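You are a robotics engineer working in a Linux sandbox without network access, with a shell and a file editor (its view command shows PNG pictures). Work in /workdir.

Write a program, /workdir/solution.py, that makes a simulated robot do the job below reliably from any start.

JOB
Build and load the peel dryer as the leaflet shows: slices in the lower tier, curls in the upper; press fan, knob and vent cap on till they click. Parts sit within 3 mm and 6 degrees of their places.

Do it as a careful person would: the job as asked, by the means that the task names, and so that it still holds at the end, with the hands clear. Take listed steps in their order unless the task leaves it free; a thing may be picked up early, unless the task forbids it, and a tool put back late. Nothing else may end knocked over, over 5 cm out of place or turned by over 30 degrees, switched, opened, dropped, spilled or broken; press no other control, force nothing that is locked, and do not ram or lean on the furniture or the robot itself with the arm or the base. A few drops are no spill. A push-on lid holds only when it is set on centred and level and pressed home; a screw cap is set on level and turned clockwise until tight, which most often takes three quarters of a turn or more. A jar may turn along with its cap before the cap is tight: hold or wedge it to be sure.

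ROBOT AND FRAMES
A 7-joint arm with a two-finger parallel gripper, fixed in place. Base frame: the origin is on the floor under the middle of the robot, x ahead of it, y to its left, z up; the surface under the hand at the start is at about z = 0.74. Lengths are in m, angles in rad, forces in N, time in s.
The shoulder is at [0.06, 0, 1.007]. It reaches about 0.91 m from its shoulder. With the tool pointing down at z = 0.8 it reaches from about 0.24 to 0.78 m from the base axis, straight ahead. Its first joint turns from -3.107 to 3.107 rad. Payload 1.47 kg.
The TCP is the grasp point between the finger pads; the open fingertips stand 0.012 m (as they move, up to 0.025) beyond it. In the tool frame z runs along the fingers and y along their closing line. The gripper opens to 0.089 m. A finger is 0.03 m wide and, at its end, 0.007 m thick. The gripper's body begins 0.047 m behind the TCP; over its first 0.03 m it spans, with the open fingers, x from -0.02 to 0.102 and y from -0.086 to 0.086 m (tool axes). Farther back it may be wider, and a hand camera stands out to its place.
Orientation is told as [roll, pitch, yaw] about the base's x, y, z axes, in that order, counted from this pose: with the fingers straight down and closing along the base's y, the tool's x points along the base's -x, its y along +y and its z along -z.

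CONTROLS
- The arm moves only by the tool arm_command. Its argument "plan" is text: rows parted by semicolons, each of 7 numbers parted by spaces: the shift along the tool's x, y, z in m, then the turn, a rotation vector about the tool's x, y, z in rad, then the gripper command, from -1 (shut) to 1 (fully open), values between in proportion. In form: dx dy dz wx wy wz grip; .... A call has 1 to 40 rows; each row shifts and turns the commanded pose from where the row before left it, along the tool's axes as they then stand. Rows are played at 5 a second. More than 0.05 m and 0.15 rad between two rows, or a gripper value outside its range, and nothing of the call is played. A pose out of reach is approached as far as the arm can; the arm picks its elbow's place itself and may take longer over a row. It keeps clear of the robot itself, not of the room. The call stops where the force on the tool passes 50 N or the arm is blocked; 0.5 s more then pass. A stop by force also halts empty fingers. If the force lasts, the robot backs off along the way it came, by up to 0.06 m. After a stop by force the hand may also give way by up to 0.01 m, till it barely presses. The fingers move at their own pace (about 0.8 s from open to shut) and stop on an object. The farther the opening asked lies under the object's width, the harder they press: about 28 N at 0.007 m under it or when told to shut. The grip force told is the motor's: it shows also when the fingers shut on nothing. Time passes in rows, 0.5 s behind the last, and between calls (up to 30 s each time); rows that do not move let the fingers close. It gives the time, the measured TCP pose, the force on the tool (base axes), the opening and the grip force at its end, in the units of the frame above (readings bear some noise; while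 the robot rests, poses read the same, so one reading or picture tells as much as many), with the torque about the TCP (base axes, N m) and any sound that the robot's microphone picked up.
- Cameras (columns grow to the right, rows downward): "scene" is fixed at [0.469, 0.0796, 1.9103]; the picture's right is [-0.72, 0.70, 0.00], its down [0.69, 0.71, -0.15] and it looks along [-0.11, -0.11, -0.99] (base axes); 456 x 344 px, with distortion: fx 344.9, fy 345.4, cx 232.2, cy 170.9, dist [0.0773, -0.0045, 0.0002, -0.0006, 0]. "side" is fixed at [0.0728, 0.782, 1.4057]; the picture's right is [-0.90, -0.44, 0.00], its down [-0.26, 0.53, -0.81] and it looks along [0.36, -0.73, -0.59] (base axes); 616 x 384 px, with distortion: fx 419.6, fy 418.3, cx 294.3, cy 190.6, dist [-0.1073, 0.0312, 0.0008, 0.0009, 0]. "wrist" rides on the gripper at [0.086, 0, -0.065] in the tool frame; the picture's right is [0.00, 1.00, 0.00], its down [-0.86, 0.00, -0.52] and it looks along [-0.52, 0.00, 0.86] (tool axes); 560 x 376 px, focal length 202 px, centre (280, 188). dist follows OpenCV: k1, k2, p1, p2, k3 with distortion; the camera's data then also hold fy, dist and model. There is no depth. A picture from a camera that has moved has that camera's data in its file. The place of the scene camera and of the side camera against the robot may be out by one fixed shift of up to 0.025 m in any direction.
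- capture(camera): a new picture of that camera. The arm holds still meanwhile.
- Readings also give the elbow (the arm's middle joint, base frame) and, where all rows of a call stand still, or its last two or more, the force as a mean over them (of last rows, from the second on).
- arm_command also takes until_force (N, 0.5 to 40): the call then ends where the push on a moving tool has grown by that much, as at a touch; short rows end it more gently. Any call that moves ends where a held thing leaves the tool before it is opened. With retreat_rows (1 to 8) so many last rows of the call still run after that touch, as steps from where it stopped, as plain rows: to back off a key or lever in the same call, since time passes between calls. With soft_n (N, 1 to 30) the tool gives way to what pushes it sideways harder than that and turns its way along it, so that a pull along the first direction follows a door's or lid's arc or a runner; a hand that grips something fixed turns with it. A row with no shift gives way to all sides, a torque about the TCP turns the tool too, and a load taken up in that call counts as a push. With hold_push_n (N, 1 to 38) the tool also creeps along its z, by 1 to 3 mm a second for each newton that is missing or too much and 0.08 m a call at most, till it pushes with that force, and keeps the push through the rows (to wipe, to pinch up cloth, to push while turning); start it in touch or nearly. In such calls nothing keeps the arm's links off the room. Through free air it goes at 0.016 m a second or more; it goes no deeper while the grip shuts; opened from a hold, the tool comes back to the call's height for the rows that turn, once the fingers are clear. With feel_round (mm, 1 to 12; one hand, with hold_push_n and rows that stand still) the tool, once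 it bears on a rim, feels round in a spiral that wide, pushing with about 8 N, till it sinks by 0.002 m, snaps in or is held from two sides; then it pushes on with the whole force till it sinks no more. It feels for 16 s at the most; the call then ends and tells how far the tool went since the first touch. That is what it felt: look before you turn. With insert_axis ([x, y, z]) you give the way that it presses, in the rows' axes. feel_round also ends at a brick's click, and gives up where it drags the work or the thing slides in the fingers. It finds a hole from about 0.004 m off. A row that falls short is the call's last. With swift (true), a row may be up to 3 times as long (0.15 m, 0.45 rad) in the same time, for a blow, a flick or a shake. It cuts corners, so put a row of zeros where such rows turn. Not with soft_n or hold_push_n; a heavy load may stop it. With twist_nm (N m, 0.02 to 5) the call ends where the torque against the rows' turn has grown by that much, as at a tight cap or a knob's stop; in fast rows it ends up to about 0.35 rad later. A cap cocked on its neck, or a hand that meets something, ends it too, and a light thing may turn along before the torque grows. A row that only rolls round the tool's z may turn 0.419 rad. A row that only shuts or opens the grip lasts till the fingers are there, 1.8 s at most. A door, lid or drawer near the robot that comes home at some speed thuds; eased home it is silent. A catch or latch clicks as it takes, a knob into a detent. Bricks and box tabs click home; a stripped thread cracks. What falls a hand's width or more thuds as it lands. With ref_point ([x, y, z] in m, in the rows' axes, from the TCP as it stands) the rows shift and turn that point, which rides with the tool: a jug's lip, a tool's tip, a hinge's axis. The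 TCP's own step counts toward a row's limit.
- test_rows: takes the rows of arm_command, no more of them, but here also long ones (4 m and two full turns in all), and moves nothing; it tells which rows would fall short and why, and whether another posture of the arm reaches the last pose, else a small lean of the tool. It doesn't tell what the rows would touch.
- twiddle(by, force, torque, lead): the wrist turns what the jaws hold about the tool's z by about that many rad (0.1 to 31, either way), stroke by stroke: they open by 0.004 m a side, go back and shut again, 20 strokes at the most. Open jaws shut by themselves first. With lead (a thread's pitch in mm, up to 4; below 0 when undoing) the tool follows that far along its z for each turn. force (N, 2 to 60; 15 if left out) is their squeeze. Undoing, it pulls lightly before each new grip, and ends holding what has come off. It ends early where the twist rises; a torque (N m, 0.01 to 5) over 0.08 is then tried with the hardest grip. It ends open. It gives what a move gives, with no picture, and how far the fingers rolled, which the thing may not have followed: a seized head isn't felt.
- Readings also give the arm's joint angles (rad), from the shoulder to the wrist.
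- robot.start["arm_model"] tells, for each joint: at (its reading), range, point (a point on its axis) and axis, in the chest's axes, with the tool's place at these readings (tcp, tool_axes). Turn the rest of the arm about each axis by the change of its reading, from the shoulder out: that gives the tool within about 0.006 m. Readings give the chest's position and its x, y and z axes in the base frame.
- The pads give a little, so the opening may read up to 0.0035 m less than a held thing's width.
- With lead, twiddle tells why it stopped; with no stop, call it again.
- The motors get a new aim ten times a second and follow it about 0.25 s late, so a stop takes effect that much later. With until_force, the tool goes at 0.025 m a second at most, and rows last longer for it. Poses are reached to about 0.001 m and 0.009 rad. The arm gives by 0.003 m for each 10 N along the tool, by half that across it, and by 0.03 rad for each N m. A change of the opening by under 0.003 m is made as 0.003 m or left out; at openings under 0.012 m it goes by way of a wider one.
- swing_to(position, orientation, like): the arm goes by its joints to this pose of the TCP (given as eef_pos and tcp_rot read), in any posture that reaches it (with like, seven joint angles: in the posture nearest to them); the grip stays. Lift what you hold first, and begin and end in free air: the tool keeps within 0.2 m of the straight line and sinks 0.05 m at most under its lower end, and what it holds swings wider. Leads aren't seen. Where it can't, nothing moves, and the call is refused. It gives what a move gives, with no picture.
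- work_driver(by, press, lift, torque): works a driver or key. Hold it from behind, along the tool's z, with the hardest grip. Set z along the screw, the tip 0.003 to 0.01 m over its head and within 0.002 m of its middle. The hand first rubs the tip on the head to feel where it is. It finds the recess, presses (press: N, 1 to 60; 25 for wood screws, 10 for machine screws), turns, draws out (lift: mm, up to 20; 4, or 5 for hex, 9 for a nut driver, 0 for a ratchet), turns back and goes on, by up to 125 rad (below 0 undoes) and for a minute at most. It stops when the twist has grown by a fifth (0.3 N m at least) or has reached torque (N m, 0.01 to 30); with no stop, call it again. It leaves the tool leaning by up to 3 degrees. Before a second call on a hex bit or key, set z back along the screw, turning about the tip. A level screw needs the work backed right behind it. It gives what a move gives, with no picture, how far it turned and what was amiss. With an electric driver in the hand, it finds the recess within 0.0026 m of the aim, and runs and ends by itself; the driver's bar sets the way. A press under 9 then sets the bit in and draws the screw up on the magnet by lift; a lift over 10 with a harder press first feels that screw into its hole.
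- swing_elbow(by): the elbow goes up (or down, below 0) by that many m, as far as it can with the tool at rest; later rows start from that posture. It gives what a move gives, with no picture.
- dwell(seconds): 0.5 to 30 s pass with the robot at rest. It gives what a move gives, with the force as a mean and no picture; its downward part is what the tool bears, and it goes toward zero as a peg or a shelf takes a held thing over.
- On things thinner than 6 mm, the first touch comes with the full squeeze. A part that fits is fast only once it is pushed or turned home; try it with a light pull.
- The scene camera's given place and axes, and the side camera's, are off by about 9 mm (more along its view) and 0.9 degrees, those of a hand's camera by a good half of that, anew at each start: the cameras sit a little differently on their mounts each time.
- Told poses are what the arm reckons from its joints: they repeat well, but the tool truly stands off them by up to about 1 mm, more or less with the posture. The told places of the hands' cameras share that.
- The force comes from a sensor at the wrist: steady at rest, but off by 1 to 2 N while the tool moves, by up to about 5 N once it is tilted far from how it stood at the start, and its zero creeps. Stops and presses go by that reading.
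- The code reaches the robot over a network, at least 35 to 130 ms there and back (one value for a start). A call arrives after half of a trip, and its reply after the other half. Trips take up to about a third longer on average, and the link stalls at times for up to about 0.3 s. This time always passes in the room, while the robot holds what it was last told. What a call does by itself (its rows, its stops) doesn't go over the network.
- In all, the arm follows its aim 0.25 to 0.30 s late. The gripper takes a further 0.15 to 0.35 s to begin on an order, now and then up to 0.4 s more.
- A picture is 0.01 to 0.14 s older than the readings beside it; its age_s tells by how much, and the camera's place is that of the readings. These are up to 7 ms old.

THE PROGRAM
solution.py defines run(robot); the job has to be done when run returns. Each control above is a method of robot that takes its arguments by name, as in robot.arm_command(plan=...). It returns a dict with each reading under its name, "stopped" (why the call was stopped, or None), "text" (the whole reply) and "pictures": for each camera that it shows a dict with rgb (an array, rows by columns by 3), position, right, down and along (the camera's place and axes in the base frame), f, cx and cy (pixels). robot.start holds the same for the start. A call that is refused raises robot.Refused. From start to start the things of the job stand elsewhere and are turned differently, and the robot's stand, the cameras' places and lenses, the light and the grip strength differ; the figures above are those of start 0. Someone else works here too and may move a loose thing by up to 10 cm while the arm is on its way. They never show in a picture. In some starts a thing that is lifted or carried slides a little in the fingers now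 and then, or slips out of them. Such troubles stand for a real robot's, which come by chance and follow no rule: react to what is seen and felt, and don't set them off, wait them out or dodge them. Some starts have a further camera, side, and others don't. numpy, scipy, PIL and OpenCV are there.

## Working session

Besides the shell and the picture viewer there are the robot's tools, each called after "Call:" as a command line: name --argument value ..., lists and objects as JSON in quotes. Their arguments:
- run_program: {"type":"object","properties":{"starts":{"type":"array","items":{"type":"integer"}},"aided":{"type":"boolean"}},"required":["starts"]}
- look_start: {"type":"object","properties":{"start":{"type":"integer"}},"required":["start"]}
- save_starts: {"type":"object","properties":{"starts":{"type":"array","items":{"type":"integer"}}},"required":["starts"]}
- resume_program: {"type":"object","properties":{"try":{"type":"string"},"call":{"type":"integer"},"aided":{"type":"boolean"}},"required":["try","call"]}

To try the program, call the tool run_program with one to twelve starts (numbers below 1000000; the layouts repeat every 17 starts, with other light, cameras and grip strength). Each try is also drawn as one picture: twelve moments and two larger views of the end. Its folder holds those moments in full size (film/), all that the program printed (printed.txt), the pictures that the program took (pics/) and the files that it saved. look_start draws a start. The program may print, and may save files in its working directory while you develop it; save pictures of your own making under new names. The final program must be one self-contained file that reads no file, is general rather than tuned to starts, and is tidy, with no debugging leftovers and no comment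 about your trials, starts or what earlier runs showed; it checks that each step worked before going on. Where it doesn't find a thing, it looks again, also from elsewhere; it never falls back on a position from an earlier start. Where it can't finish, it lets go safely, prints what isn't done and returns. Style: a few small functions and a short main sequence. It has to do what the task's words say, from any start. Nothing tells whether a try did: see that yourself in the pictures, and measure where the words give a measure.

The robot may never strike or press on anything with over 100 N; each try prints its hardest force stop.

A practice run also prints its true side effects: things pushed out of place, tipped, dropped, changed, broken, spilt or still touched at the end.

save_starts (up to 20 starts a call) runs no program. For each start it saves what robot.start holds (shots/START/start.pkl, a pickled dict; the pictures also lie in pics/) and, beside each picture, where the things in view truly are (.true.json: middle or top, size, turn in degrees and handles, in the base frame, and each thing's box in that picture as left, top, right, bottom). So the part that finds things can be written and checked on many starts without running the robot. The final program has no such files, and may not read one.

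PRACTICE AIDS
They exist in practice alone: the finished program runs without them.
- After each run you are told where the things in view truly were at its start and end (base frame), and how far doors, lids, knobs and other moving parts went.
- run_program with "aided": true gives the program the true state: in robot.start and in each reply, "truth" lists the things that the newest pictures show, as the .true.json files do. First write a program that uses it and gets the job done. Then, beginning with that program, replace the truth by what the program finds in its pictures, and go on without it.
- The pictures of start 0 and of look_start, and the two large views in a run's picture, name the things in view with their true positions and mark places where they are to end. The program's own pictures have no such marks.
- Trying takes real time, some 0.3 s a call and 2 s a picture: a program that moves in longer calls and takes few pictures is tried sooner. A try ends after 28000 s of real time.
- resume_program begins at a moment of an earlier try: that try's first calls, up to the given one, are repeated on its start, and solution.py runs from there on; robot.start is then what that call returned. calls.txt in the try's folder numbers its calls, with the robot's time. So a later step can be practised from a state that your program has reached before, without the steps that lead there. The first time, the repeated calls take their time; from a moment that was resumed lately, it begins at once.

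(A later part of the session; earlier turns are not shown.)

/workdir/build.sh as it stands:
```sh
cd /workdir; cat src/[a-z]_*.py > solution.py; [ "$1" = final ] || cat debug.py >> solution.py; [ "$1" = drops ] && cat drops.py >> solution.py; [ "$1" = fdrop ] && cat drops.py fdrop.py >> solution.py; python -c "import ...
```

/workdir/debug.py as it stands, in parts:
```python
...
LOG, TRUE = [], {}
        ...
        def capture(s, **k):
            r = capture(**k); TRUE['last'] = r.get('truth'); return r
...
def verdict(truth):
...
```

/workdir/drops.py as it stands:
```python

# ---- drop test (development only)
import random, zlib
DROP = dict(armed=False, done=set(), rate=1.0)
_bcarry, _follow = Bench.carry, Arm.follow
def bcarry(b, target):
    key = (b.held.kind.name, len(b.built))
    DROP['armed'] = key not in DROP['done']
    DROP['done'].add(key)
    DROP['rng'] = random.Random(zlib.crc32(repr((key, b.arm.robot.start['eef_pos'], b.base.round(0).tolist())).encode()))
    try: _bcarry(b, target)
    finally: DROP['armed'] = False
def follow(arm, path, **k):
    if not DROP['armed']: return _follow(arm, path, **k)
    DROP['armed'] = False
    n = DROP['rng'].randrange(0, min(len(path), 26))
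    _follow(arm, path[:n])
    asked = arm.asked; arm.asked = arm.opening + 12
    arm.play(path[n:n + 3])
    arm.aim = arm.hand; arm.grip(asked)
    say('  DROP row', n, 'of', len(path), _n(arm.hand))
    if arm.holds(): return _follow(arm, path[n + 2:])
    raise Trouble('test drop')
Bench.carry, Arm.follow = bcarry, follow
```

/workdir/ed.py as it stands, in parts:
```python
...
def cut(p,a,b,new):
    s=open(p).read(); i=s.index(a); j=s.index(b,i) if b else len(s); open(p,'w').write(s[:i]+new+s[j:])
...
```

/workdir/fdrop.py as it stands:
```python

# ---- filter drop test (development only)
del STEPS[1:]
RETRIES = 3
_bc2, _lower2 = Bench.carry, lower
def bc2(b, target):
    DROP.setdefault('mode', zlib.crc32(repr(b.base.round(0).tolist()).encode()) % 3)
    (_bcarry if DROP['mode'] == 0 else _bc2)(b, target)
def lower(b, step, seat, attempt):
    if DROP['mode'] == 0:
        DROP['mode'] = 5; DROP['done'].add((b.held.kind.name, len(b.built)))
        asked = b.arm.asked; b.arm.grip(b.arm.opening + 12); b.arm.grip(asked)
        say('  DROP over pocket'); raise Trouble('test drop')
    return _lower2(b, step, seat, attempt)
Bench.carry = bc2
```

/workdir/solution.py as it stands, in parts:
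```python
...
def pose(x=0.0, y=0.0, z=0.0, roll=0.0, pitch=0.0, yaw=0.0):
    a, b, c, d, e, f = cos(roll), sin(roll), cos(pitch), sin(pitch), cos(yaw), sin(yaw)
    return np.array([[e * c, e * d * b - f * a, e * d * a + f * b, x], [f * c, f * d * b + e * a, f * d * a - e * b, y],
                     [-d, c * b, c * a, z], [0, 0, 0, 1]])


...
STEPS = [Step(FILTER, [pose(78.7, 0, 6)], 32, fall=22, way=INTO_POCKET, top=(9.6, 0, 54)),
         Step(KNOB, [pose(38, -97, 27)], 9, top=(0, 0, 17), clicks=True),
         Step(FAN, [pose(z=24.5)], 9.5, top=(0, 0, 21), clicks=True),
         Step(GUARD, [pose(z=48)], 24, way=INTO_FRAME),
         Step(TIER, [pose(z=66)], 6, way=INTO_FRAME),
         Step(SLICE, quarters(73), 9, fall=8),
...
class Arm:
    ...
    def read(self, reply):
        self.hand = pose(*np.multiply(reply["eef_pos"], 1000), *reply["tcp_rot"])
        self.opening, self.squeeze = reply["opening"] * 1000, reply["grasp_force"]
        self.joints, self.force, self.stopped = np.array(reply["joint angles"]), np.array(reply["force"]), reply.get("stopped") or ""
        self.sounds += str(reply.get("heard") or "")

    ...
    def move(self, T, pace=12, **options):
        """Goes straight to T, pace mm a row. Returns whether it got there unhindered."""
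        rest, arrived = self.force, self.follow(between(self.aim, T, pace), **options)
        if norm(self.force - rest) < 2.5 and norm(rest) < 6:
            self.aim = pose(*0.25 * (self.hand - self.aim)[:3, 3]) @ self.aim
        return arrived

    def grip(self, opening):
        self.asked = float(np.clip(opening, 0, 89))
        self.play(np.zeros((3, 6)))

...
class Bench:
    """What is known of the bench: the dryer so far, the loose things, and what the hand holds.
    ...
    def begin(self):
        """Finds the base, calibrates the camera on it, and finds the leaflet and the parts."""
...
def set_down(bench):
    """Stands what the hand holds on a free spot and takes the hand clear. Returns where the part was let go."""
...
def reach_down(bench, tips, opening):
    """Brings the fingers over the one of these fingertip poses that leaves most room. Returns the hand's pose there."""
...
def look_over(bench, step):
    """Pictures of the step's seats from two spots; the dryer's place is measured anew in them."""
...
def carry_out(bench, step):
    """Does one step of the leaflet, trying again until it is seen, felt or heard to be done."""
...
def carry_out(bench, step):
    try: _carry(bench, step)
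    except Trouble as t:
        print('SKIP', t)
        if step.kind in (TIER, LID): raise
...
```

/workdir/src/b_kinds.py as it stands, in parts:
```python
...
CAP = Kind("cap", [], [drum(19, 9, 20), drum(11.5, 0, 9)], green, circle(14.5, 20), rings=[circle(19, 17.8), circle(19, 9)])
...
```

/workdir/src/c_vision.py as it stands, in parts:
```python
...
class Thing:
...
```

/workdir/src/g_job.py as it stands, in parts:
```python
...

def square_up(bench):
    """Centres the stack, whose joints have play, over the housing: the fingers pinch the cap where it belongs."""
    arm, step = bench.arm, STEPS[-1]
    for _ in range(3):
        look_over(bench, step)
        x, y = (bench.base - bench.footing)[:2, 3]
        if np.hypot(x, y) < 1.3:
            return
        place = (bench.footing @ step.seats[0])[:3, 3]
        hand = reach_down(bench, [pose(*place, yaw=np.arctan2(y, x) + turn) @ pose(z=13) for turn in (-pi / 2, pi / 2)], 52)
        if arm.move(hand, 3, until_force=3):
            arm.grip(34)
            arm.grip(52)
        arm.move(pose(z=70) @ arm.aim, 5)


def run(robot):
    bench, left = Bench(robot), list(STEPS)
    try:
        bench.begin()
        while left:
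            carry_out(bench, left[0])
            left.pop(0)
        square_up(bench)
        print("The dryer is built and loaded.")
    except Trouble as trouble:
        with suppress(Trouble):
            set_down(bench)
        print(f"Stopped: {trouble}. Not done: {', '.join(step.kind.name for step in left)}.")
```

```bash
cd /workdir && cat src/c_vision.py src/d_world.py; cat debug.py; cat resume.py; cat ed.py; ls runs | tail -15
```

```text
# ---------------------------------------------------------------- seeing

FAINT = 0.3
SURE = 0.45
TRUST = 0.75


class Camera:
    """Where the camera sits on the hand, and what white looks like to it."""
    def __init__(self):
        self.mount = pose(-86.35, 0, 64.45, pitch=radians(-31.15)) @ pose(roll=pi, yaw=pi / 2)
        self.white = np.full(3, 0.7, np.float32)


@dataclass(eq=False)
class Thing:
    kind: Kind
    pose: np.ndarray
    score: float = 1.0

    def solids(self):
        return moved(self.kind.solids, self.pose)


def sample(image, uv):
    uv = uv.astype(np.float32)
    return cv2.remap(image, uv[..., 0], uv[..., 1], cv2.INTER_CUBIC, borderMode=cv2.BORDER_REPLICATE)


def grain(image, faint=0.12):
    """Per pixel, the cosine and sine of twice the edge's direction, fading where the edge is faint."""
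    soft = cv2.GaussianBlur(np.log(np.maximum(image, 0) + 0.1), (0, 0), 0.6)
    gx, gy = cv2.Sobel(soft, -1, 1, 0, scale=0.25), cv2.Sobel(soft, -1, 0, 1, scale=0.25)
    xx, xy, yy = (gx * gx).sum(-1), (gx * gy).sum(-1), (gy * gy).sum(-1)
    return np.dstack([yy - xx, -2 * xy]) / (xx + yy + faint ** 2)[..., None]


def doubled(direction):
    angle = 2 * np.arctan2(direction[:, 1], direction[:, 0])
    return np.c_[np.cos(angle), np.sin(angle)]


class View:
    """One picture, with the hand's pose and the solids that may hide things in it."""
    def __init__(self, camera, picture, hand, solids):
        self.camera, self.hand, self.solids = camera, hand, solids
        self.image = picture["rgb"].astype(np.float32) / 255
        self.focal, self.centre = picture["f"], np.array([picture["cx"], picture["cy"]])
        self.light, self.grain = self.image ** 2.2, grain(self.image)

    def behind(self, solids):
        view = copy(self)
        view.solids = self.solids + solids
        return view

    def in_hand(self, solids):
        view = copy(self)
        view.hand, view.solids = np.eye(4), solids
        return view

    def project(self, points):
        seen = apply(inv(self.hand @ self.camera.mount), points)
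        return seen[..., :2] / np.maximum(seen[..., 2:], 1) * self.focal + self.centre

    def inside(self, uv):
        return ((uv > 4) & (uv < np.array(self.image.shape[1::-1]) - 5)).all(axis=-1)

    def colours(self, points):
        return sample(self.image, self.project(points)) / self.camera.white

    def sees(self, points, solids=()):
        eye = (self.hand @ self.camera.mount)[:3, 3]
        return self.inside(self.project(points)) & ~hidden(points, eye, [*self.solids, *solids])

    def shows(self, kind, T):
        """What share of the part's outline is in sight."""
        return self.sees(apply(T, kind.outline[:, :3])).mean()

    def tints(self, colour, points):
        """For each of the points that is in sight, whether it has the colour."""
        return colour(*self.colours(points[None])[0].T)[self.sees(points)]

    def trace(self, kind, T):
        """The edge points of a part at T that are in sight, their pixels and their directions."""
        edges = np.vstack([kind.edges, kind.fine]) if distance(T, self.hand) < 270 else kind.edges
        edges = edges[self.sees(apply(T, edges[:, :3]), moved(kind.solids, T))]
        if len(kind.rings):
            hull = kind.rings[cv2.convexHull(self.project(apply(T, kind.rings[:, :3])).astype(np.float32), returnPoints=False)[:, 0], :3]
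            way = np.r_[0, np.cumsum(norm(np.diff(hull, axis=0, append=hull[:1]), axis=1))]
            here, ahead, behind = (np.array([np.interp(np.arange(40) * way[-1] / 40 + shift, way[:-1], c, period=way[-1]) for c in hull.T]).T
                                   for shift in (0, 1.5, -1.5))
            edges = np.vstack([edges, np.c_[here, ahead - behind][self.sees(apply(T, here))]])
        uv = self.project(apply(T, edges[:, :3]))
        along = self.project(apply(T, edges[:, :3] + 0.1 * edges[:, 3:])) - uv
        return edges[:, :3], uv, along / (norm(along, axis=1, keepdims=True) + 1e-9)

    def marks(self, kind, T, window):
        """Edge points of the part, the picture's strongest edge near each, and that edge's normal."""
        points, uv, along = self.trace(kind, T)
        across, steps = along[:, ::-1] * [1, -1], np.arange(-window - 1, window + 1.1, 0.25)
        if not len(uv):
            return points, uv, across
        probe = uv[:, None] + steps[:, None] * across[:, None]
        profile = sum(sample(self.light, probe + k * along[:, None]) for k in (-1, 0, 1)) / 3
        contrast = norm(profile[:, 6:] - profile[:, :-6], axis=-1)
        middle = contrast[:, 1:-1]
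        peaks = np.where((middle >= contrast[:, 2:]) & (middle > contrast[:, :-2]), middle, 0)
        best = (peaks * np.exp(-(steps[4:-4] / window) ** 2)).argmax(axis=1)
        rows = np.arange(len(uv))
        a, b, c = (contrast[rows, best + k] for k in range(3))
        shift = steps[best + 4] + 0.125 * (a - c) / np.minimum(a - 2 * b + c, -1e-6)
        ok = peaks[rows, best] > 0.1 * profile.mean(axis=(1, 2))
        return points[ok], (uv + shift[:, None] * across)[ok], across[ok]

    def search(self, kind, T, span):
        """Likely poses of a part within span of T, in T's plane, the best first."""
        cell = 1.0 if span + kind.radius < 100 else max(2.0, kind.radius / 55)
        size = int(kind.radius / cell) + 2
        axis = np.arange(-int(span / cell) - size, int(span / cell) + size + 1) * cell
        grid = apply(T, np.dstack([*np.meshgrid(axis, axis), np.full((len(axis),) * 2, kind.outline[0, 2])]))
        flat, valid = self.colours(grid), self.inside(self.project(grid))
        layers = [*np.moveaxis(grain(flat) * valid[..., None], -1, 0), kind.colour(*np.moveaxis(flat, -1, 0)) & valid]

        def response(layer, points, weights):
            kernel = np.zeros((2 * size + 1,) * 2, np.float32)
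            np.add.at(kernel, tuple(np.rint(points[:, 1::-1] / cell).astype(int).T + size), weights / len(points))
            return cv2.filter2D(layer.astype(np.float32), -1, kernel, borderType=cv2.BORDER_CONSTANT)

        yaws, scores = np.arange(-kind.period / 2, kind.period / 2 + 1e-6, 2.5 * cell / kind.radius), []
        for yaw in yaws:
            turn = pose(yaw=yaw)
            points, weights = apply(turn, kind.outline[:, :3]), doubled(apply(turn, kind.outline[:, 3:]))
            shape = response(layers[0], points, weights[:, 0]) + response(layers[1], points, weights[:, 1])
            scores.append(shape * np.minimum(0.15 + 2 * response(layers[2], apply(turn, kind.patch[:, :3]), 1), 1))
        best, found = np.max(scores, axis=0), []
        best[np.hypot(*np.meshgrid(axis, axis)) > span] = 0
        while len(found) < kind.count + 2 and best.max() > 0.15:
            row, column = np.unravel_index(best.argmax(), best.shape)
            found.append(T @ pose(axis[column], axis[row], yaw=yaws[np.argmax([s[row, column] for s in scores])]))
            cv2.circle(best, (int(column), int(row)), size, 0, -1)
        return found


def fit(kind, T, views, slack):
    """Settles a part's pose on its edges; slack tells how far each of the six numbers may be out."""
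    x, slack = np.zeros(6), np.asarray(slack, float) + 1e-9
    for window in (4, 3, 2.5, 2, 1.5, 1.5):
        marks = [view.marks(kind, T @ pose(*x), window) for view in views]

        def misses(x):
            at = T @ pose(*x)
            return np.concatenate([((view.project(apply(at, points)) - uv) * across).sum(axis=1)
                                   for view, (points, uv, across) in zip(views, marks)])

        miss, step = misses(x), np.zeros(6)
        J = np.array([misses(x + d) - miss for d in np.eye(6) * 1e-4]).T / 1e-4
        for _ in range(4):
            weighted = J.T / (1 + ((miss + J @ step) * 4 / window) ** 2)
            step = -np.linalg.solve(weighted @ J + np.diag(slack ** -2), weighted @ miss + x * slack ** -2)
        x = x + step
    return T @ pose(*x)


def support(kind, T, views):
    """How well the pictures bear out a part at T, from 0 to 1."""
    votes = []
    for view in views:
        _, uv, along = view.trace(kind, T)
        if len(uv):
            votes.extend((sample(view.grain, uv[None])[0] * doubled(along)).sum(axis=1))
    return np.sum(votes) / (len(votes) + 0.1 * len(kind.outline))


def likeness(kind, T, views, trust=0.0):
    """The support of the part's edges, scaled down as far as trust where its colour is missing."""
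    tints = np.concatenate([view.tints(kind.colour, apply(T, kind.patch[:, :3])) for view in views])
    return kind.favour * support(kind, T, views) * min(1.0, trust + tints.sum() / (kind.share * max(len(tints), 1)))


def settle(kind, T, views, heights=(0,), trust=0.0, tilts=(0.4,)):
    """The best fit near T: level, tried from several heights along the line of sight, or else plainly tilted."""
    def fitted(start, tilt):
        return fit(kind, start, views, [6, 6, 6 if len(views) > 1 else 1, tilt, tilt, 0.1 * bool(kind.period)])

    ray = (views[0].hand @ views[0].camera.mount - T)[:3, 3]
    fits = [fitted(pose(*ray * height / ray[2]) @ levelled(T), 0.002) for height in heights]
    starts = [T] + leaning(levelled(T), () if kind.period else tilts, 6)
    fits += [F for F in (fitted(start, kind.tilt * len(tilts)) for start in starts) if 0.6 < F[2, 2] < np.cos(kind.tilt)]
    things = [Thing(kind, F, likeness(kind, F, views, trust)) for F in fits]
    return max(things, key=lambda thing: thing.score - 0.03 * (thing.pose[2, 2] < np.cos(kind.tilt)))


def distinct(things, least=SURE):
    """The things that are seen well enough; of those that claim the same place, the best seen."""
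    kept = []
    for thing in sorted(things, key=lambda thing: -thing.score):
        if thing.score > least and all(apart(thing.pose, other.pose) > min(thing.kind.radius, other.kind.radius) for other in kept):
            kept.append(thing)
    return kept


def nearest_turn(T, like, period):
    """The pose that looks the same as T and is turned most nearly as like is."""
    turn = numbers(inv(T) @ like)[5]
    return T @ pose(yaw=np.round(turn / period) * period if period else turn)


def calibrate(camera, views, base):
    """Finds the camera's true place on the hand from views of the base, and returns the base's pose."""
    marks, mount = [], camera.mount
    for view in views:
        fits = [fit(BASE, T, [view], [9, 9, 9, 0.03, 0.03, 0.1])
                for height in (-14, -7, 0, 7, 14) for T in view.search(BASE, base @ pose(z=height), 30)[:1]]
        best = max(fits, key=lambda T: support(BASE, T, [view]), default=base)
        if support(BASE, best, [view]) > 0.7:
            marks.append((view, *view.marks(BASE, nearest_turn(best, base, BASE.period), 1.5)))
    if len(marks) < 4:
        raise Trouble("the base is not clearly seen")

    def misses(x):
        camera.mount, at = mount @ pose(*x[:6]), base @ pose(*x[6:])
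        return np.concatenate([((view.project(apply(at, points)) - uv) * across).sum(axis=1) for view, points, uv, across in marks]
                              + [x / [6, 6, 9, 0.02, 0.02, 0.02, 50, 50, 0.01, 0.001, 0.001, 0.2]])

    x = least_squares(misses, np.zeros(12), x_scale="jac", loss="soft_l1", f_scale=0.4).x
    camera.mount, base = mount @ pose(*x[:6]), base @ pose(*x[6:])
    rim = np.vstack([view.colours(apply(base, BASE.patch[None, :, :3]))[0] for view, *_ in marks])
    camera.white = camera.white * np.median(rim, axis=0)
    panel = line((-60, -95, 26), (60, -95, 26))[:, :3]
    return max((base @ pose(yaw=k * pi / 2) for k in range(4)),
               key=lambda T: sum(view.tints(white, apply(T, panel)).sum() for view, *_ in marks))


# ---- development only
import pickle, time, traceback
LOG, TRUE = [], {}
for _f in FALLEN.values():
    for _i, _k in enumerate(_f): _k.name += '2' * _i
np.set_printoptions(suppress=True, linewidth=250)
def _n(T): return (numbers(T) * [1, 1, 1, 57.3, 57.3, 57.3]).round(1).tolist()
_out = open('log.txt', 'w')
def say(*a): print(*a, file=_out, flush=True)
def _wrap(owner, name, after=None, before=None):
    get = (lambda: owner[name]) if isinstance(owner, dict) else (lambda: getattr(owner, name))
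    f = get()
    def g(*a, **k):
        state = before(*a, **k) if before else None
        try: r = f(*a, **k)
        except Trouble as t:
            say('   !!', name, t); raise
        if after: after(r, state, *a, **k)
        return r
    owner.__setitem__(name, g) if isinstance(owner, dict) else setattr(owner, name, g)
CALLS, FORCES = [0], []
def _read(r, s, arm, reply):
    arm.last = reply; CALLS[0] += 1; FORCES.append(reply['force'][2])
    if reply.get('heard') or reply.get('stopped'): say('      heard', reply.get('heard'), 'stopped', reply.get('stopped'), reply['force'], reply.get('torque'))
_wrap(Arm, 'read', _read)
def _truth(b, kind, T):
    names = {'air filter': FILTER, 'fan guard': GUARD, 'drying tier': TIER, 'mandarin slice': SLICE, 'peel curl': CURL, 'dryer lid': LID, 'fan': FAN, 'vent cap': CAP}
    mid = apply(T, [0, 0, kind.bounds[:, 2].max() / 2])
    d = [np.multiply(t['centre'], 1000) - mid for t in TRUE.get('last') or [] if names.get(t['name']) is kind and 'centre' in t]
    return (min(d, key=norm) @ b.arm.hand[:3, :3]).round(1).tolist() if d else ''
def _near(kind, spot):
    word = {FILTER: 'filter', GUARD: 'guard', TIER: 'tier', SLICE: 'slice', CURL: 'curl', LID: 'lid', CAP: 'cap', KNOB: 'knob', FAN: 'fan'}[kind]
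    return [(np.multiply(t['centre'], 1000).round().tolist(), t.get('tilt')) for t in TRUE.get('last') or [] if t['name'].endswith(word) and 'centre' in t and norm(np.multiply(t['centre'][:2], 1000) - spot[:2, 3]) < 130]
def _look(v, s, b):
    CALLS[0] += 1
    v.index = len(LOG)
    LOG.append(dict(rgb=(v.image * 255).round().astype(np.uint8), f=v.focal, cx=v.centre[0], cy=v.centre[1], hand=v.hand, opening=b.arm.opening, solids=v.solids,
                    base=b.base, footing=b.footing, held=b.held and (b.held.kind.name, b.held.pose), built=[(t.kind.name, t.pose) for t in b.built],
                    loose=[(t.kind.name, t.pose, t.score) for t in b.loose], mount=b.camera.mount, white=b.camera.white, leaflet=b.leaflet,
                    asked=b.arm.asked, tried=list(b.tried), holder=b.holder, spots=b.spots, grip=next((k.name for k in GRIPS if GRIPS[k] is b.grip), None), aim=b.arm.aim, truth=TRUE.get('last'), start={k: v for k, v in b.arm.robot.start.items() if k not in ('pictures', 'truth')}))
    say('    pic', v.index, 'call', CALLS[0] - 1, 't', b.arm.last['time'], _n(v.hand))
_wrap(Bench, 'look', _look)
_wrap(Bench, 'travel')
_wrap(Arm, 'swing', None, lambda arm, T: distance(arm.hand, T) < 15 and arm.holds() and say('      drift', (T - arm.hand)[:3, 3].round(1).tolist(), (arm.joints - arm.joints_for(T)).round(2).tolist()))
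_wrap(Bench, 'hunt', lambda r, s, b, kinds, spot: say('    hunt', _n(spot)[:3], [(t.kind.name, _n(t.pose), round(float(t.score), 2)) for t in b.loose if not any(t is o for o in s)], 'TRUE', _near(kinds[0], spot)), lambda b, *a: list(b.loose))
_wrap(Bench, 'refresh', lambda r, s, b, v, span, *k: say('    loose', [(t.kind.name, *t.pose[:3, 3].round().astype(int).tolist(), round(np.degrees(np.arccos(min(1, t.pose[2, 2])))), round(float(t.score), 2)) for t in b.loose if span > 200 or not any(t is o for o in s)]), lambda b, v, span, *k: list(b.loose))
_wrap(Bench, 'begin', lambda r, s, b: say('BEGIN base', _n(b.base), 'mount', _n(inv(Camera().mount) @ b.camera.mount), 'leaflet', len(b.leaflet)))
def _track(r, s, b, views):
    top = [t for t in b.built if t.kind in (BASE, TIER, LID)][-1]
    say('    track', top.kind.name, _n(inv(s @ top.pose) @ b.base @ top.pose), round(likeness(top.kind, b.base @ top.pose, [v.behind(b.dryer(but=top)) for v in views], TRUST), 2))
_wrap(Bench, 'track', _track, lambda b, v: b.base)
_wrap(Bench, 'watch_held', lambda r, s, b, *v: say('    held', _n(b.held.pose @ inv(s))[3:], (b.held.pose - s)[:3, 3].round(1).tolist(), round(b.held.score, 2), 'open', round(b.arm.opening, 1), b.arm.squeeze, 'true', _truth(b, b.held.kind, b.arm.hand @ b.held.pose)), lambda b, *v: b.held.pose)
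_wrap(Arm, "move", lambda r, s, arm, T, *a, **k: (k or a == (0.8,)) and say('      move', a, k, r, 'left', (T - arm.hand)[:3, 3].round(1).tolist(), 'F', arm.last['force']))
_wrap(Arm, 'grip', lambda r, s, arm, o: say('      grip', round(o, 1), '->', round(arm.opening, 1), arm.squeeze))
_wrap(Arm, 'feel_round', lambda r, s, arm: say('      feel', (arm.hand - s)[:3, 3].round(1)), lambda arm: arm.hand)
_wrap(globals(), 'press_home', lambda r, s, b, step: say('  pressed', r, b.arm.sounds, 'max', max(FORCES, default=0)), lambda *a: FORCES.clear())
_wrap(globals(), 'lower', lambda r, s, b, step, seat, k: say('    lower', k, r, _n(inv(b.base @ seat) @ b.arm.hand @ b.held.pose)))
_wrap(globals(), 'plan_grip', lambda r, s, b, step, seats, part, *a, **k: say('    grip plan', _n(inv(part.pose) @ r), 'part', _n(part.pose), 'cpu', round(time.process_time() - s, 1)), lambda *a, **k: time.process_time())
_wrap(globals(), 'plan_rest', lambda r, s, b: say('    rest', _n(r), 'part tilt', round(np.degrees(np.arccos((r @ b.held.pose)[2, 2].clip(-1, 1))))))
_wrap(globals(), 'carry_out', None, lambda b, step: say('STEP', step.kind.name))
for _name in ('take', 'seat_part', 'press_home', 'recover', 'let_go', 'coax'):
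    _wrap(globals(), _name, None, lambda *a, _name=_name: say('  ' + _name, 'call', CALLS[0] - 1))
def _errors(b, step):
    base = [t for t in TRUE.get('last') or [] if t['name'] == 'peel dryer base']
    return [_truth(b, step.kind, b.base @ seat) for seat in step.seats if any(t.pose is seat for t in b.built)]
_wrap(globals(), 'inspect', lambda r, s, b, step, *tol: say('  inspect', sum(t.kind is step.kind for t in b.built), 'built; awry', [_n(inv(b.base @ seat) @ t.pose) for t, seat in r], 'loose', [(_n(inv(b.base) @ t.pose), round(float(t.score), 2)) for t in b.loose if t.kind is step.kind and apart(t.pose, b.base) < 110], 'true', _errors(b, step)))
LEVEL = []
_wrap(globals(), 'fit', lambda r, s, kind, T, views, slack: list(slack[:3]) == [3, 3, 0.2] and LEVEL.append((kind, r, views)))
def _food(r, s, b, step, *a):
    for kind, T, views in LEVEL:
        true = [np.multiply(t['centre'], 1000) for t in TRUE.get('last') or [] if t['name'].endswith(step.kind.name) and 'centre' in t]
        if true: say('    food', step.kind.name, [v.index for v in views], (inv(b.base) @ T)[:2, 3].round(1).tolist(), 'off truth', min(((c - T[:3, 3])[:2] for c in true), key=norm).round(1).tolist(), round(likeness(kind, T, views), 2))
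    LEVEL.clear()
_wrap(globals(), 'inspect', _food)
_carry = carry_out
def carry_out(bench, step):
    try: _carry(bench, step)
    except Trouble as t:
        print('SKIP', t)
        if step.kind in (TIER, LID): raise
_run = run
def run(robot):
    t = time.time()
    capture = robot.capture
    class Spy:
        def __getattr__(s, n): return getattr(robot0, n)
        def capture(s, **k):
            r = capture(**k); TRUE['last'] = r.get('truth'); return r
    robot0, robot = robot, Spy()
    try: _run(robot)
    except Exception:
        say(traceback.format_exc()); print(traceback.format_exc()[-600:])
    finally:
        if TRUE.get('last'): say('END', verdict(robot0.capture(camera='scene').get('truth')))
        pickle.dump(LOG, open('log.pkl', 'wb')); print('real', round(time.time() - t), 'cpu', round(time.process_time()), 'pics', len(LOG))
def verdict(truth):
    get = lambda word: [t for t in truth or [] if t['name'].endswith(word) and 'centre' in t]
    at = lambda t: pose(*np.multiply(t['centre'], 1000), yaw=radians(t['yaw']))
    if not get('base'): return 'no truth'
    B = at(get('base')[0]) @ pose(-8, 24, -36); out = []
    tiers = sorted(get('tier'), key=lambda t: t['centre'][2])
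    for word, seats, parent in (('filter', [(78.7, 0, 33)], None), ('knob', [(38, -97, 35)], None), ('fan', [(0, 0, 35)], None), ('guard', [(0, 0, 56)], None), ('tier', [(0, 0, 86), (0, 0, 120)], None),
                        ('slice', [(x, y, 76) for x in (31, -31) for y in (31, -31)], 0), ('curl', [(x, y, 117) for x in (31, -31) for y in (31, -31)], 1), ('lid', [(0, 0, 145)], None), ('cap', [(0, 0, 157)], None)):
        e = []
        for t in sorted(get(word), key=lambda t: t['centre'][2]):
            d = min(((inv(B) @ at(t))[:3, 3] - s for s in seats), key=norm); e.append(f'{norm(d):.1f}')
            if parent is not None and len(tiers) == 2: e[-1] += f'/{norm(d[:2] - (inv(B) @ at(tiers[parent]))[:2, 3]):.1f}'
            if 4 < t.get('tilt', 0) < 176: e[-1] += f"@{t['tilt']}"
        if e: out.append(word + ' ' + ' '.join(e))
    return '; '.join(out)
"""usage: resume.py run picindex script.py  -> solution.py that restores the bench as it was at that picture and runs script's main(bench)"""
import sys,pickle,base64,glob,subprocess,re,numpy as np
run,i,script=sys.argv[1],int(sys.argv[2]),sys.argv[3]
d=sorted(glob.glob(f'/workdir/runs/{run}'))[-1]; p=pickle.load(open(d+'/log.pkl','rb'))[i]
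state={k:p.get(k) for k in ('hand','opening','base','held','built','loose','mount','white','leaflet','asked','tried','holder','spots','aim','grip','footing')}
n=int(re.search(r'start(\d+)',d).group(1))
state['start']=p.get('start') or {k:v for k,v in pickle.load(open(f'/workdir/shots/{n}/start.pkl','rb')).items() if k!='pictures'}
call=int(re.search(rf'pic {i} call (\d+)',open(d+'/log.txt').read()).group(1))
subprocess.run('sh build.sh',shell=True)
open('solution.py','a').write(f'''
import base64
STATE=pickle.loads(base64.b64decode({base64.b64encode(pickle.dumps(state))!r}))
KINDS={{k.name:k for k in [*GRIPS,BASE]}}
class Proxy:
    def __init__(s,r): s.r=r; s.start={{**STATE['start'],**r.start}}; s.start.update(eef_pos=(STATE['hand'][:3,3]/1000).tolist(),tcp_rot=numbers(STATE['hand'])[3:].tolist(),opening=STATE['opening']/1000)
    def __getattr__(s,n): return getattr(s.r,n)
def run(robot):
    b=Bench(Proxy(robot)); S=STATE
    b.camera.mount,b.camera.white,b.base,b.leaflet,b.tried,b.holder=S['mount'],S['white'],S['base'],S['leaflet'],S['tried'] or [],S['holder'] or []
    TRUE['robot']=robot; b.spots=S['spots'] or []; b.grip=GRIPS[KINDS[S['grip']]] if S['grip'] else None
    b.built=[Thing(KINDS[k],T) for k,T in S['built']]; b.loose=[Thing(KINDS[k],T,s) for k,T,s in S['loose']]
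    b.footing=S['footing']; b.held=S['held'] and Thing(KINDS[S['held'][0]],S['held'][1])
    b.arm.asked=S['asked'] if S['asked'] is not None else max(0,S['opening']-8*bool(S['held']))
    b.arm.play([b.arm.aim])
    try: main(b)
    except Exception: print(traceback.format_exc()[-900:])
    finally: pickle.dump(LOG, open('log.pkl', 'wb'))
'''+open(script).read())
print('resume',d.split('/')[-1],'call',call)
def sub(p,*pairs):
    s=open(p).read()
    for a,b in zip(pairs[::2],pairs[1::2]):
        assert s.count(a)==1,(p,a,s.count(a)); s=s.replace(a,b)
    open(p,'w').write(s)
def cut(p,a,b,new):
    s=open(p).read(); i=s.index(a); j=s.index(b,i) if b else len(s); open(p,'w').write(s[:i]+new+s[j:])
A,B,C,D,E,F,G=['/workdir/src/'+n+'.py' for n in 'a_geo b_kinds c_vision d_world e_arm f_bench g_job'.split()]
041_start139
041_start140
041_start143
042_start147
042_start148
042_start149
042_start150
042_start151
042_start152
042_start153
042_start154
042_start155
042_start156
042_start157
042_start158
```

```bash
cd /workdir && cp -r src old/src_v9 && python - <<'E'
from ed import *
cut(G,"def square_up(bench):",None,'''def square_up(bench):
    """Centres the stack, whose joints have play, over the housing: the fingers pinch the cap where it belongs."""
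    arm, step = bench.arm, STEPS[-1]
    for _ in range(3):
        look_over(bench, step)
        x, y = (bench.base - bench.footing)[:2, 3]
        if np.hypot(x, y) < 1.3:
            return
        place = (bench.footing @ step.seats[0])[:3, 3]
        hand = reach_down(bench, [pose(*place, yaw=np.arctan2(y, x) + turn) @ pose(z=13) for turn in (-pi / 2, pi / 2)], 52)
        if arm.move(hand, 3, until_force=3):
            arm.grip(34)
            arm.grip(52)
        arm.move(pose(z=70) @ arm.aim, 5)


def run(robot):
    bench, left = Bench(robot), list(STEPS)
    try:
        bench.begin()
        while left:
            carry_out(bench, left[0])
            left.pop(0)
        square_up(bench)
        print("The dryer is built and loaded.")
    except Trouble as trouble:
        with suppress(Trouble):
            set_down(bench)
        print(f"Stopped: {trouble}. Not done: {', '.join(step.kind.name for step in left) or 'centring the stack'}.")
''')
E
cat > undefined.py <<'E'
import ast,builtins,sys
t=ast.parse(open('solution.py').read())
d=set(dir(builtins))
for n in ast.walk(t):
    if isinstance(n,(ast.FunctionDef,ast.ClassDef)): d.add(n.name)
    elif isinstance(n,ast.Name) and not isinstance(n.ctx,ast.Load): d.add(n.id)
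    elif isinstance(n,ast.arg): d.add(n.arg)
    elif isinstance(n,ast.alias): d.add((n.asname or n.name).split('.')[0])
    elif isinstance(n,ast.ExceptHandler) and n.name: d.add(n.name)
u={n.id for n in ast.walk(t) if isinstance(n,ast.Name) and isinstance(n.ctx,ast.Load)}
print('undefined',u-d)
top={n.name for n in t.body if isinstance(n,(ast.FunctionDef,ast.ClassDef))}|{(a.asname or a.name) for n in t.body if isinstance(n,(ast.Import,ast.ImportFrom)) for a in n.names}
print('unused',top-u)
E
sh build.sh final; python undefined.py; tail -25 runs/042_start150/log.txt | cut -c1-200; python stack.py 042; cat stack.py
```

```text
undefined set()
unused {'run'}
      move (0.8,) {'until_force': 16} True left [0.0, 0.1, -4.2] F [-4.1, -2.1, 15.2]
    lower 0 True [-0.7, -1.3, 0.2, 0.9, -0.5, 1.0]
  let_go call 979
      grip 47 -> 46.4 0.0
  press_home call 982
      grip 0 -> 0.0 21.2
      move (5,) {'until_force': 5} True left [-0.1, -0.6, -0.3] F [-1.0, 0.1, 0.4]
      heard None stopped stopped in row 18: the force on the tool changed by as much as was asked; the commanded pose now lies on the row's line, as far along as the tool got [-0.8, -0.1, 0.9] [0.04, 
      move (0.8,) {'until_force': 4} False left [0.0, -0.7, -4.0] F [-0.8, -0.1, 0.9]
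      move (0.8,) {} True left [0.1, 0.1, -1.4] F [-0.5, 0.4, 3.0]
      move (0.8,) {} True left [0.1, -0.1, -2.9] F [-1.7, -1.1, 4.8]
      move (0.8,) {} True left [0.0, -0.2, -4.3] F [-1.8, -0.8, 7.2]
      move (0.8,) {} True left [-0.1, -0.4, -5.8] F [-2.5, -1.7, 10.0]
      move (0.8,) {} True left [-0.2, -0.8, -7.2] F [-3.1, -2.8, 13.1]
      move (0.8,) {} True left [-0.3, -1.1, -8.7] F [-2.1, -1.8, 13.9]
      move (0.8,) {} True left [-0.4, -1.3, -10.2] F [-3.1, -2.7, 16.5]
      move (0.8,) {} True left [-0.8, -1.6, -11.6] F [-3.5, -3.0, 18.2]
      move (0.8,) {} True left [-1.0, -1.9, -13.1] F [-3.0, -2.3, 20.3]
      move (0.8,) {} True left [-1.2, -2.2, -14.5] F [-4.0, -3.7, 23.0]
      move (0.8,) {} True left [-1.5, -2.5, -16.2] F [-3.5, -2.9, 24.2]
      heard snap stopped None [-3.2, -2.8, 25.3] [-0.2, 0.18, 0.03]
      move (0.8,) {} True left [-1.7, -2.5, -16.8] F [-3.2, -2.8, 25.3]
      grip 60 -> 60.5 0.1
  pressed True snap max 25.3
END filter 1.7; fan 0.9; guard 1.9; tier 1.2 2.0; slice 0.5/1.0 1.1/1.1 0.9/0.3 1.4/0.3; curl 155.8/116.2 2.2/1.7 2.0/0.3 2.8/1.1; lid 3.4; cap 3.4
147 foot-fan [-0.1 -0.7] |t1 [1.1 0.7] |t2 [0.1 -0.3] [1.1 0.7] |cu [0.1 -0.3] [1.1 0.7] bel[0.2 0.2] |lid [1.1 -0.3] [1.1 -0.3] [1.1 -0.3] |cap [1.1 -0.3] [1.1 -0.3] [1.1 -0.3]
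148 foot-fan [0.3 -0.5] |t1 [0.6 0.7] |t2 [-0.1 -0.4] [0.6 0.7] |cu [-0.1 -0.4] [0.6 0.7] bel[0.2 0.4] |lid [0.8 -0.2] [0.8 -0.2] [0.6 0.7] |cap [0.8 -0.2] [0.8 -0.2] [0.6 0.7]
149 foot-fan [0.2 -0.3] |t1 [-0.2 0.3] |t2 [-0.9 -0.5] [-0.2 0.3] |cu [-0.9 -0.5] [-0.2 0.3] bel[0.6 -0.1] |lid [-0.1 -1.2] [-0.2 0.3] [-1. 0.9] |cap [-0.1 -1.2] [-0.2 0.3] [-1. 0.9]
150 foot-fan [0.3 0.4] |t1 [-0.3 -0.4] |t2 [-0.3 -0.4] [0.5 0.2] |cu [-0.3 -0.4] [0.5 0.2] bel[0.7 0.9] |lid [-0.3 -0.4] [-0.9 0.4] [-1.5 1.2] |cap [-0.3 -0.4] [-0.9 0.4] [-1.5 1.2]
151 foot-fan [-0.1 0.5] |t1 [-0. 0.5] |t2 [0.1 -0.5] [0.9 0.6] |cu [0.1 -0.5] [0.9 0.6] bel[0.4 1.3] |lid [0.1 -0.5] [0.1 -0.5] [0.1 -0.5] |cap [0.1 -0.5] [0.1 -0.5] [0.1 -0.5]
152 foot-fan [0.3 0.3] |t1 [-0.5 0.7] |t2 [-0.3 -0.3] [-0.5 0.7] |cu [-0.3 -0.3] [-0.5 0.7] bel[-0.1 0.2] |lid [-0.3 -0.3] [-0.3 -0.3] [-1.5 0.5] |cap [-0.3 -0.3] [-0.3 -0.3] [-1.5 0.5]
153 foot-fan [-0.3 -0.7] |t1 [0.4 -0.3] |t2 [0.4 -0.3] [1.3 0.8] |cu [0.4 -0.3] [1.3 0.8] bel[0.1 -0.1] |lid [0.4 -0.3] [0.4 -0.3] [0.3 0.7] |cap [0.4 -0.3] [0.4 -0.3] [0.3 0.7]
154 foot-fan [-0.4 0.2] |t1 [1.8 -0.2] |t2 [1.1 0.5] [0.4 1.2] |cu [1.1 0.5] [0.4 1.2] bel[0.2 1.1] |lid [1.1 0.5] [1.1 0.5] [0.4 1.2] |cap [1.1 0.5] [1.1 0.5] [0.4 1.2]
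155 foot-fan [-0. -0.3] |t1 [1. 0.2] |t2 [0. -0.7] [0. 0.3] |cu [0. -0.7] [0. 0.3] bel[-0.1 -0.4] |lid [1. -0.8] [2. -0.8] [1. 0.2] |cap [1. -0.8] [2. -0.8] [1. 0.2]
156 foot-fan [-0.4 0.3] |t1 [-0.6 -0.2] |t2 [-0.6 -0.2] [0.5 0.7] |cu [-0.6 -0.2] [0.5 0.7] bel[0.3 0.1] |lid [-0.6 -0.2] [0.4 -0.3] [1.4 -0.3] |cap [-0.6 -0.2] [0.4 -0.3] [1.4 -0.3]
157 foot-fan [0.2 0.2] |t1 [0.4 0.6] |t2 [0.4 0.6] [-0.4 1.2] |cu [0.4 0.6] [-0.4 1.2] bel[-0.8 0.7] |lid [0.4 0.6] [0.4 0.6] [0.4 0.6] |cap [0.4 0.6] [0.4 0.6] [0.4 0.6]
158 foot-fan [-0.4 0. ] |t1 [1.1 -0.7] |t2 [1.1 -0.7] [0.4 -0. ] |cu [1.1 -0.7] [0.4 -0. ] bel[0.3 0. ] |lid [1.1 -0.7] [1.1 -0.7] [0.4 -0. ] |cap [1.1 -0.7] [1.1 -0.7] [0.4 -0. ]
import sys,glob,pickle,re,numpy as np
np.set_printoptions(suppress=True,linewidth=220,precision=1)
for d in sorted(glob.glob(f'runs/{sys.argv[1]}_*')):
    L=pickle.load(open(d+'/log.pkl','rb')); txt=open(d+'/log.txt').read()
    marks=[(m.group(1),int(m.group(2))) for m in re.finditer(r'STEP (\w+)\n(?:.*\n)*?    pic (\d+)',txt)]
    def get(i0,i1,word):
        for p in L[i0:i1][::-1]:
            c=sorted([np.array(t['centre'])*1000 for t in p['truth'] or [] if t['name'].endswith(word) and 'centre' in t and t['centre'][2]>0.77 and (word!='tier' or t['centre'][2]>.8)],key=lambda c:c[2])
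            c=[x for x in c if np.hypot(*(x-hub)[:2])<60] if hub is not None else c
            if c: return c
        return []
    hub=None; hub=get(marks[3][1],marks[3][1]+9,'fan')[0]
    b=L[marks[4][1]]['footing']; rad=(b[:2,3]-[60,0]); rad/=np.linalg.norm(rad); R=np.array([rad,[-rad[1],rad[0]]])
    out=f"{d[-3:]} foot-fan {R@(b[:2,3]-hub[:2])}"
    for k,name in ((5,'t1'),(7,'t2'),(8,'cu'),(9,'lid'),(10,'cap')):
        i1=marks[k][1] if k<10 else len(L); i0=i1-2
        out+=f" |{name}"+''.join(f" {R@(c-b[:3,3])[:2]}" for c in get(i0,i1,'tier')+get(i0,i1,'lid'))
        if k==8: out+=f" bel{R@(L[i1]['base']-b)[:2,3]}"
    print(re.sub(r'\[ +','[',re.sub(r' +',' ',out))); del L
```

```bash
cd /workdir && cat > x_sq.py <<'E'
def main(b):
    b.arm.aim=b.arm.hand; b.held=None; b.arm.grip(60)
    b.built.append(Thing(CAP,STEPS[-1].seats[0]))
    R=TRUE['robot']
    print('before',verdict(R.capture(camera='scene').get('truth')))
    global look_over
    lo=look_over
    def look_over(b,s):
        r=lo(b,s); print('off',(b.base-b.footing)[:2,3].round(1),verdict(R.capture(camera='scene').get('truth'))); return r
    square_up(b)
    print('after',verdict(R.capture(camera='scene').get('truth')))
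E
python resume.py 042_start150 217 x_sq.py; tail -3 runs/042_start150/calls.txt | cut -c1-150;  tail -3 runs/042_start152/calls.txt | cut -c1-150
```

```text
resume 042_start150 call 974
999 2186.1 s arm_command
1000 2187.9 s arm_command
1001 2188.0 s capture
666 1207.0 s arm_command
667 1209.0 s arm_command
668 1209.0 s capture
```

Call:
resume_program --try "042_start150" --call 1000 --aided true

```text
start 150: the program ran to its end; ended at 2220 s after 24 calls; force stops 0; side effects: none; picture: runs/043_start150/film.png
truly, at the start (base frame, m): peel dryer base middle [0.394, 0.419, 0.776], turned -49.0 degrees; air filter middle [0.742, 0.203, 0.775], turned -45.0 degrees; fan guard middle [0.189, 0.473, 0.756], turned -45.0 degrees; drying tier middle [0.052, 0.64, 0.768], turned 84.0 degrees; mandarin slice middle [0.424, 0.231, 0.759], turned -45.0 degrees; mandarin slice middle [0.48, 0.175, 0.759], turned -45.0 degrees; mandarin slice middle [0.537, 0.118, 0.759], turned -45.0 degrees; mandarin slice middle [0.593, 0.062, 0.759], turned -45.0 degrees; drying tier middle [0.309, 0.593, 0.768], turned -45.0 degrees; peel curl middle [0.478, 0.302, 0.759], turned -160.0 degrees; peel curl middle [0.533, 0.225, 0.759], turned 47.0 degrees; peel curl middle [0.584, 0.188, 0.759], turned 154.0 degrees; peel curl middle [0.557, -0.019, 0.755], turned -56.0 degrees; dryer lid middle [0.2, 0.782, 0.757], turned -128.0 degrees; fan middle [0.697, 0.245, 0.758], turned -131.0 degrees; vent cap middle [0.607, 0.262, 0.758], turned -78.0 degrees
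truly, at the end (base frame, m): peel dryer base middle [0.394, 0.419, 0.776], turned -49.0 degrees; air filter middle [0.458, 0.383, 0.773], turned -48.0 degrees; fan guard middle [0.405, 0.441, 0.796], turned -49.0 degrees; drying tier middle [0.406, 0.441, 0.86], turned 41.0 degrees; mandarin slice middle [0.41, 0.484, 0.816], turned 10.0 degrees; mandarin slice middle [0.404, 0.396, 0.816], turned -4.0 degrees; mandarin slice middle [0.45, 0.437, 0.816], turned -63.0 degrees; mandarin slice middle [0.362, 0.443, 0.816], turned 85.0 degrees; drying tier middle [0.406, 0.44, 0.826], turned -49.0 degrees; peel curl middle [0.404, 0.396, 0.857], turned -73.0 degrees; peel curl middle [0.408, 0.485, 0.857], turned 119.0 degrees; peel curl middle [0.562, 0.463, 0.751], turned 157.0 degrees; peel curl middle [0.362, 0.442, 0.857], turned -60.0 degrees; dryer lid middle [0.406, 0.442, 0.885], turned 41.0 degrees; fan middle [0.406, 0.441, 0.775], turned -59.0 degrees; vent cap middle [0.406, 0.442, 0.897], turned -63.0 degrees
before filter 1.7; fan 0.9; guard 1.9; tier 1.2 2.0; slice 0.5/1.0 1.1/1.1 0.9/0.3 1.4/0.3; curl 155.8/116.2 2.2/1.7 2.0/0.3 2.8/1.1; lid 3.4; cap 3.4
off [-2. -2.] filter 1.7; fan 0.9; guard 1.9; tier 1.2 2.0; slice 0.5/1.0 1.1/1.1 0.9/0.3 1.4/0.3; curl 155.8/116.2 2.2/1.7 2.0/0.3 2.8/1.1; lid 3.4; cap 3.4
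off [-0.1  0.2] filter 1.7; fan 0.9; guard 1.9; tier 1.2 0.9; slice 0.5/1.0 1.1/1.1 0.9/0.3 1.4/0.3; curl 155.8/115.0 1.1/1.7 2.0/1.1 2.2/2.1; lid 1.5; cap 1.5
after filter 1.7; fan 0.9; guard 1.9; tier 1.2 0.9; slice 0.5/1.0 1.1/1.1 0.9/0.3 1.4/0.3; curl 155.8/115.0 1.1/1.7 2.0/1.1 2.2/2.1; lid 1.5; cap 1.5
```

```bash
cd /workdir && sh build.sh && python undefined.py; ls runs/043_start150 runs/042_start158; du -sh runs; df -h /workdir | tail -1
```

```text
undefined set()
unused set()
runs/042_start158:
calls.txt
film
film.png
log.pkl
log.txt
pics
printed.txt
solution.py

runs/043_start150:
calls.txt
film
film.png
log.pkl
log.txt
pics
printed.txt
solution.py
2.0G	runs
/dev/vda        252G  3.5G   78G   5% /
```

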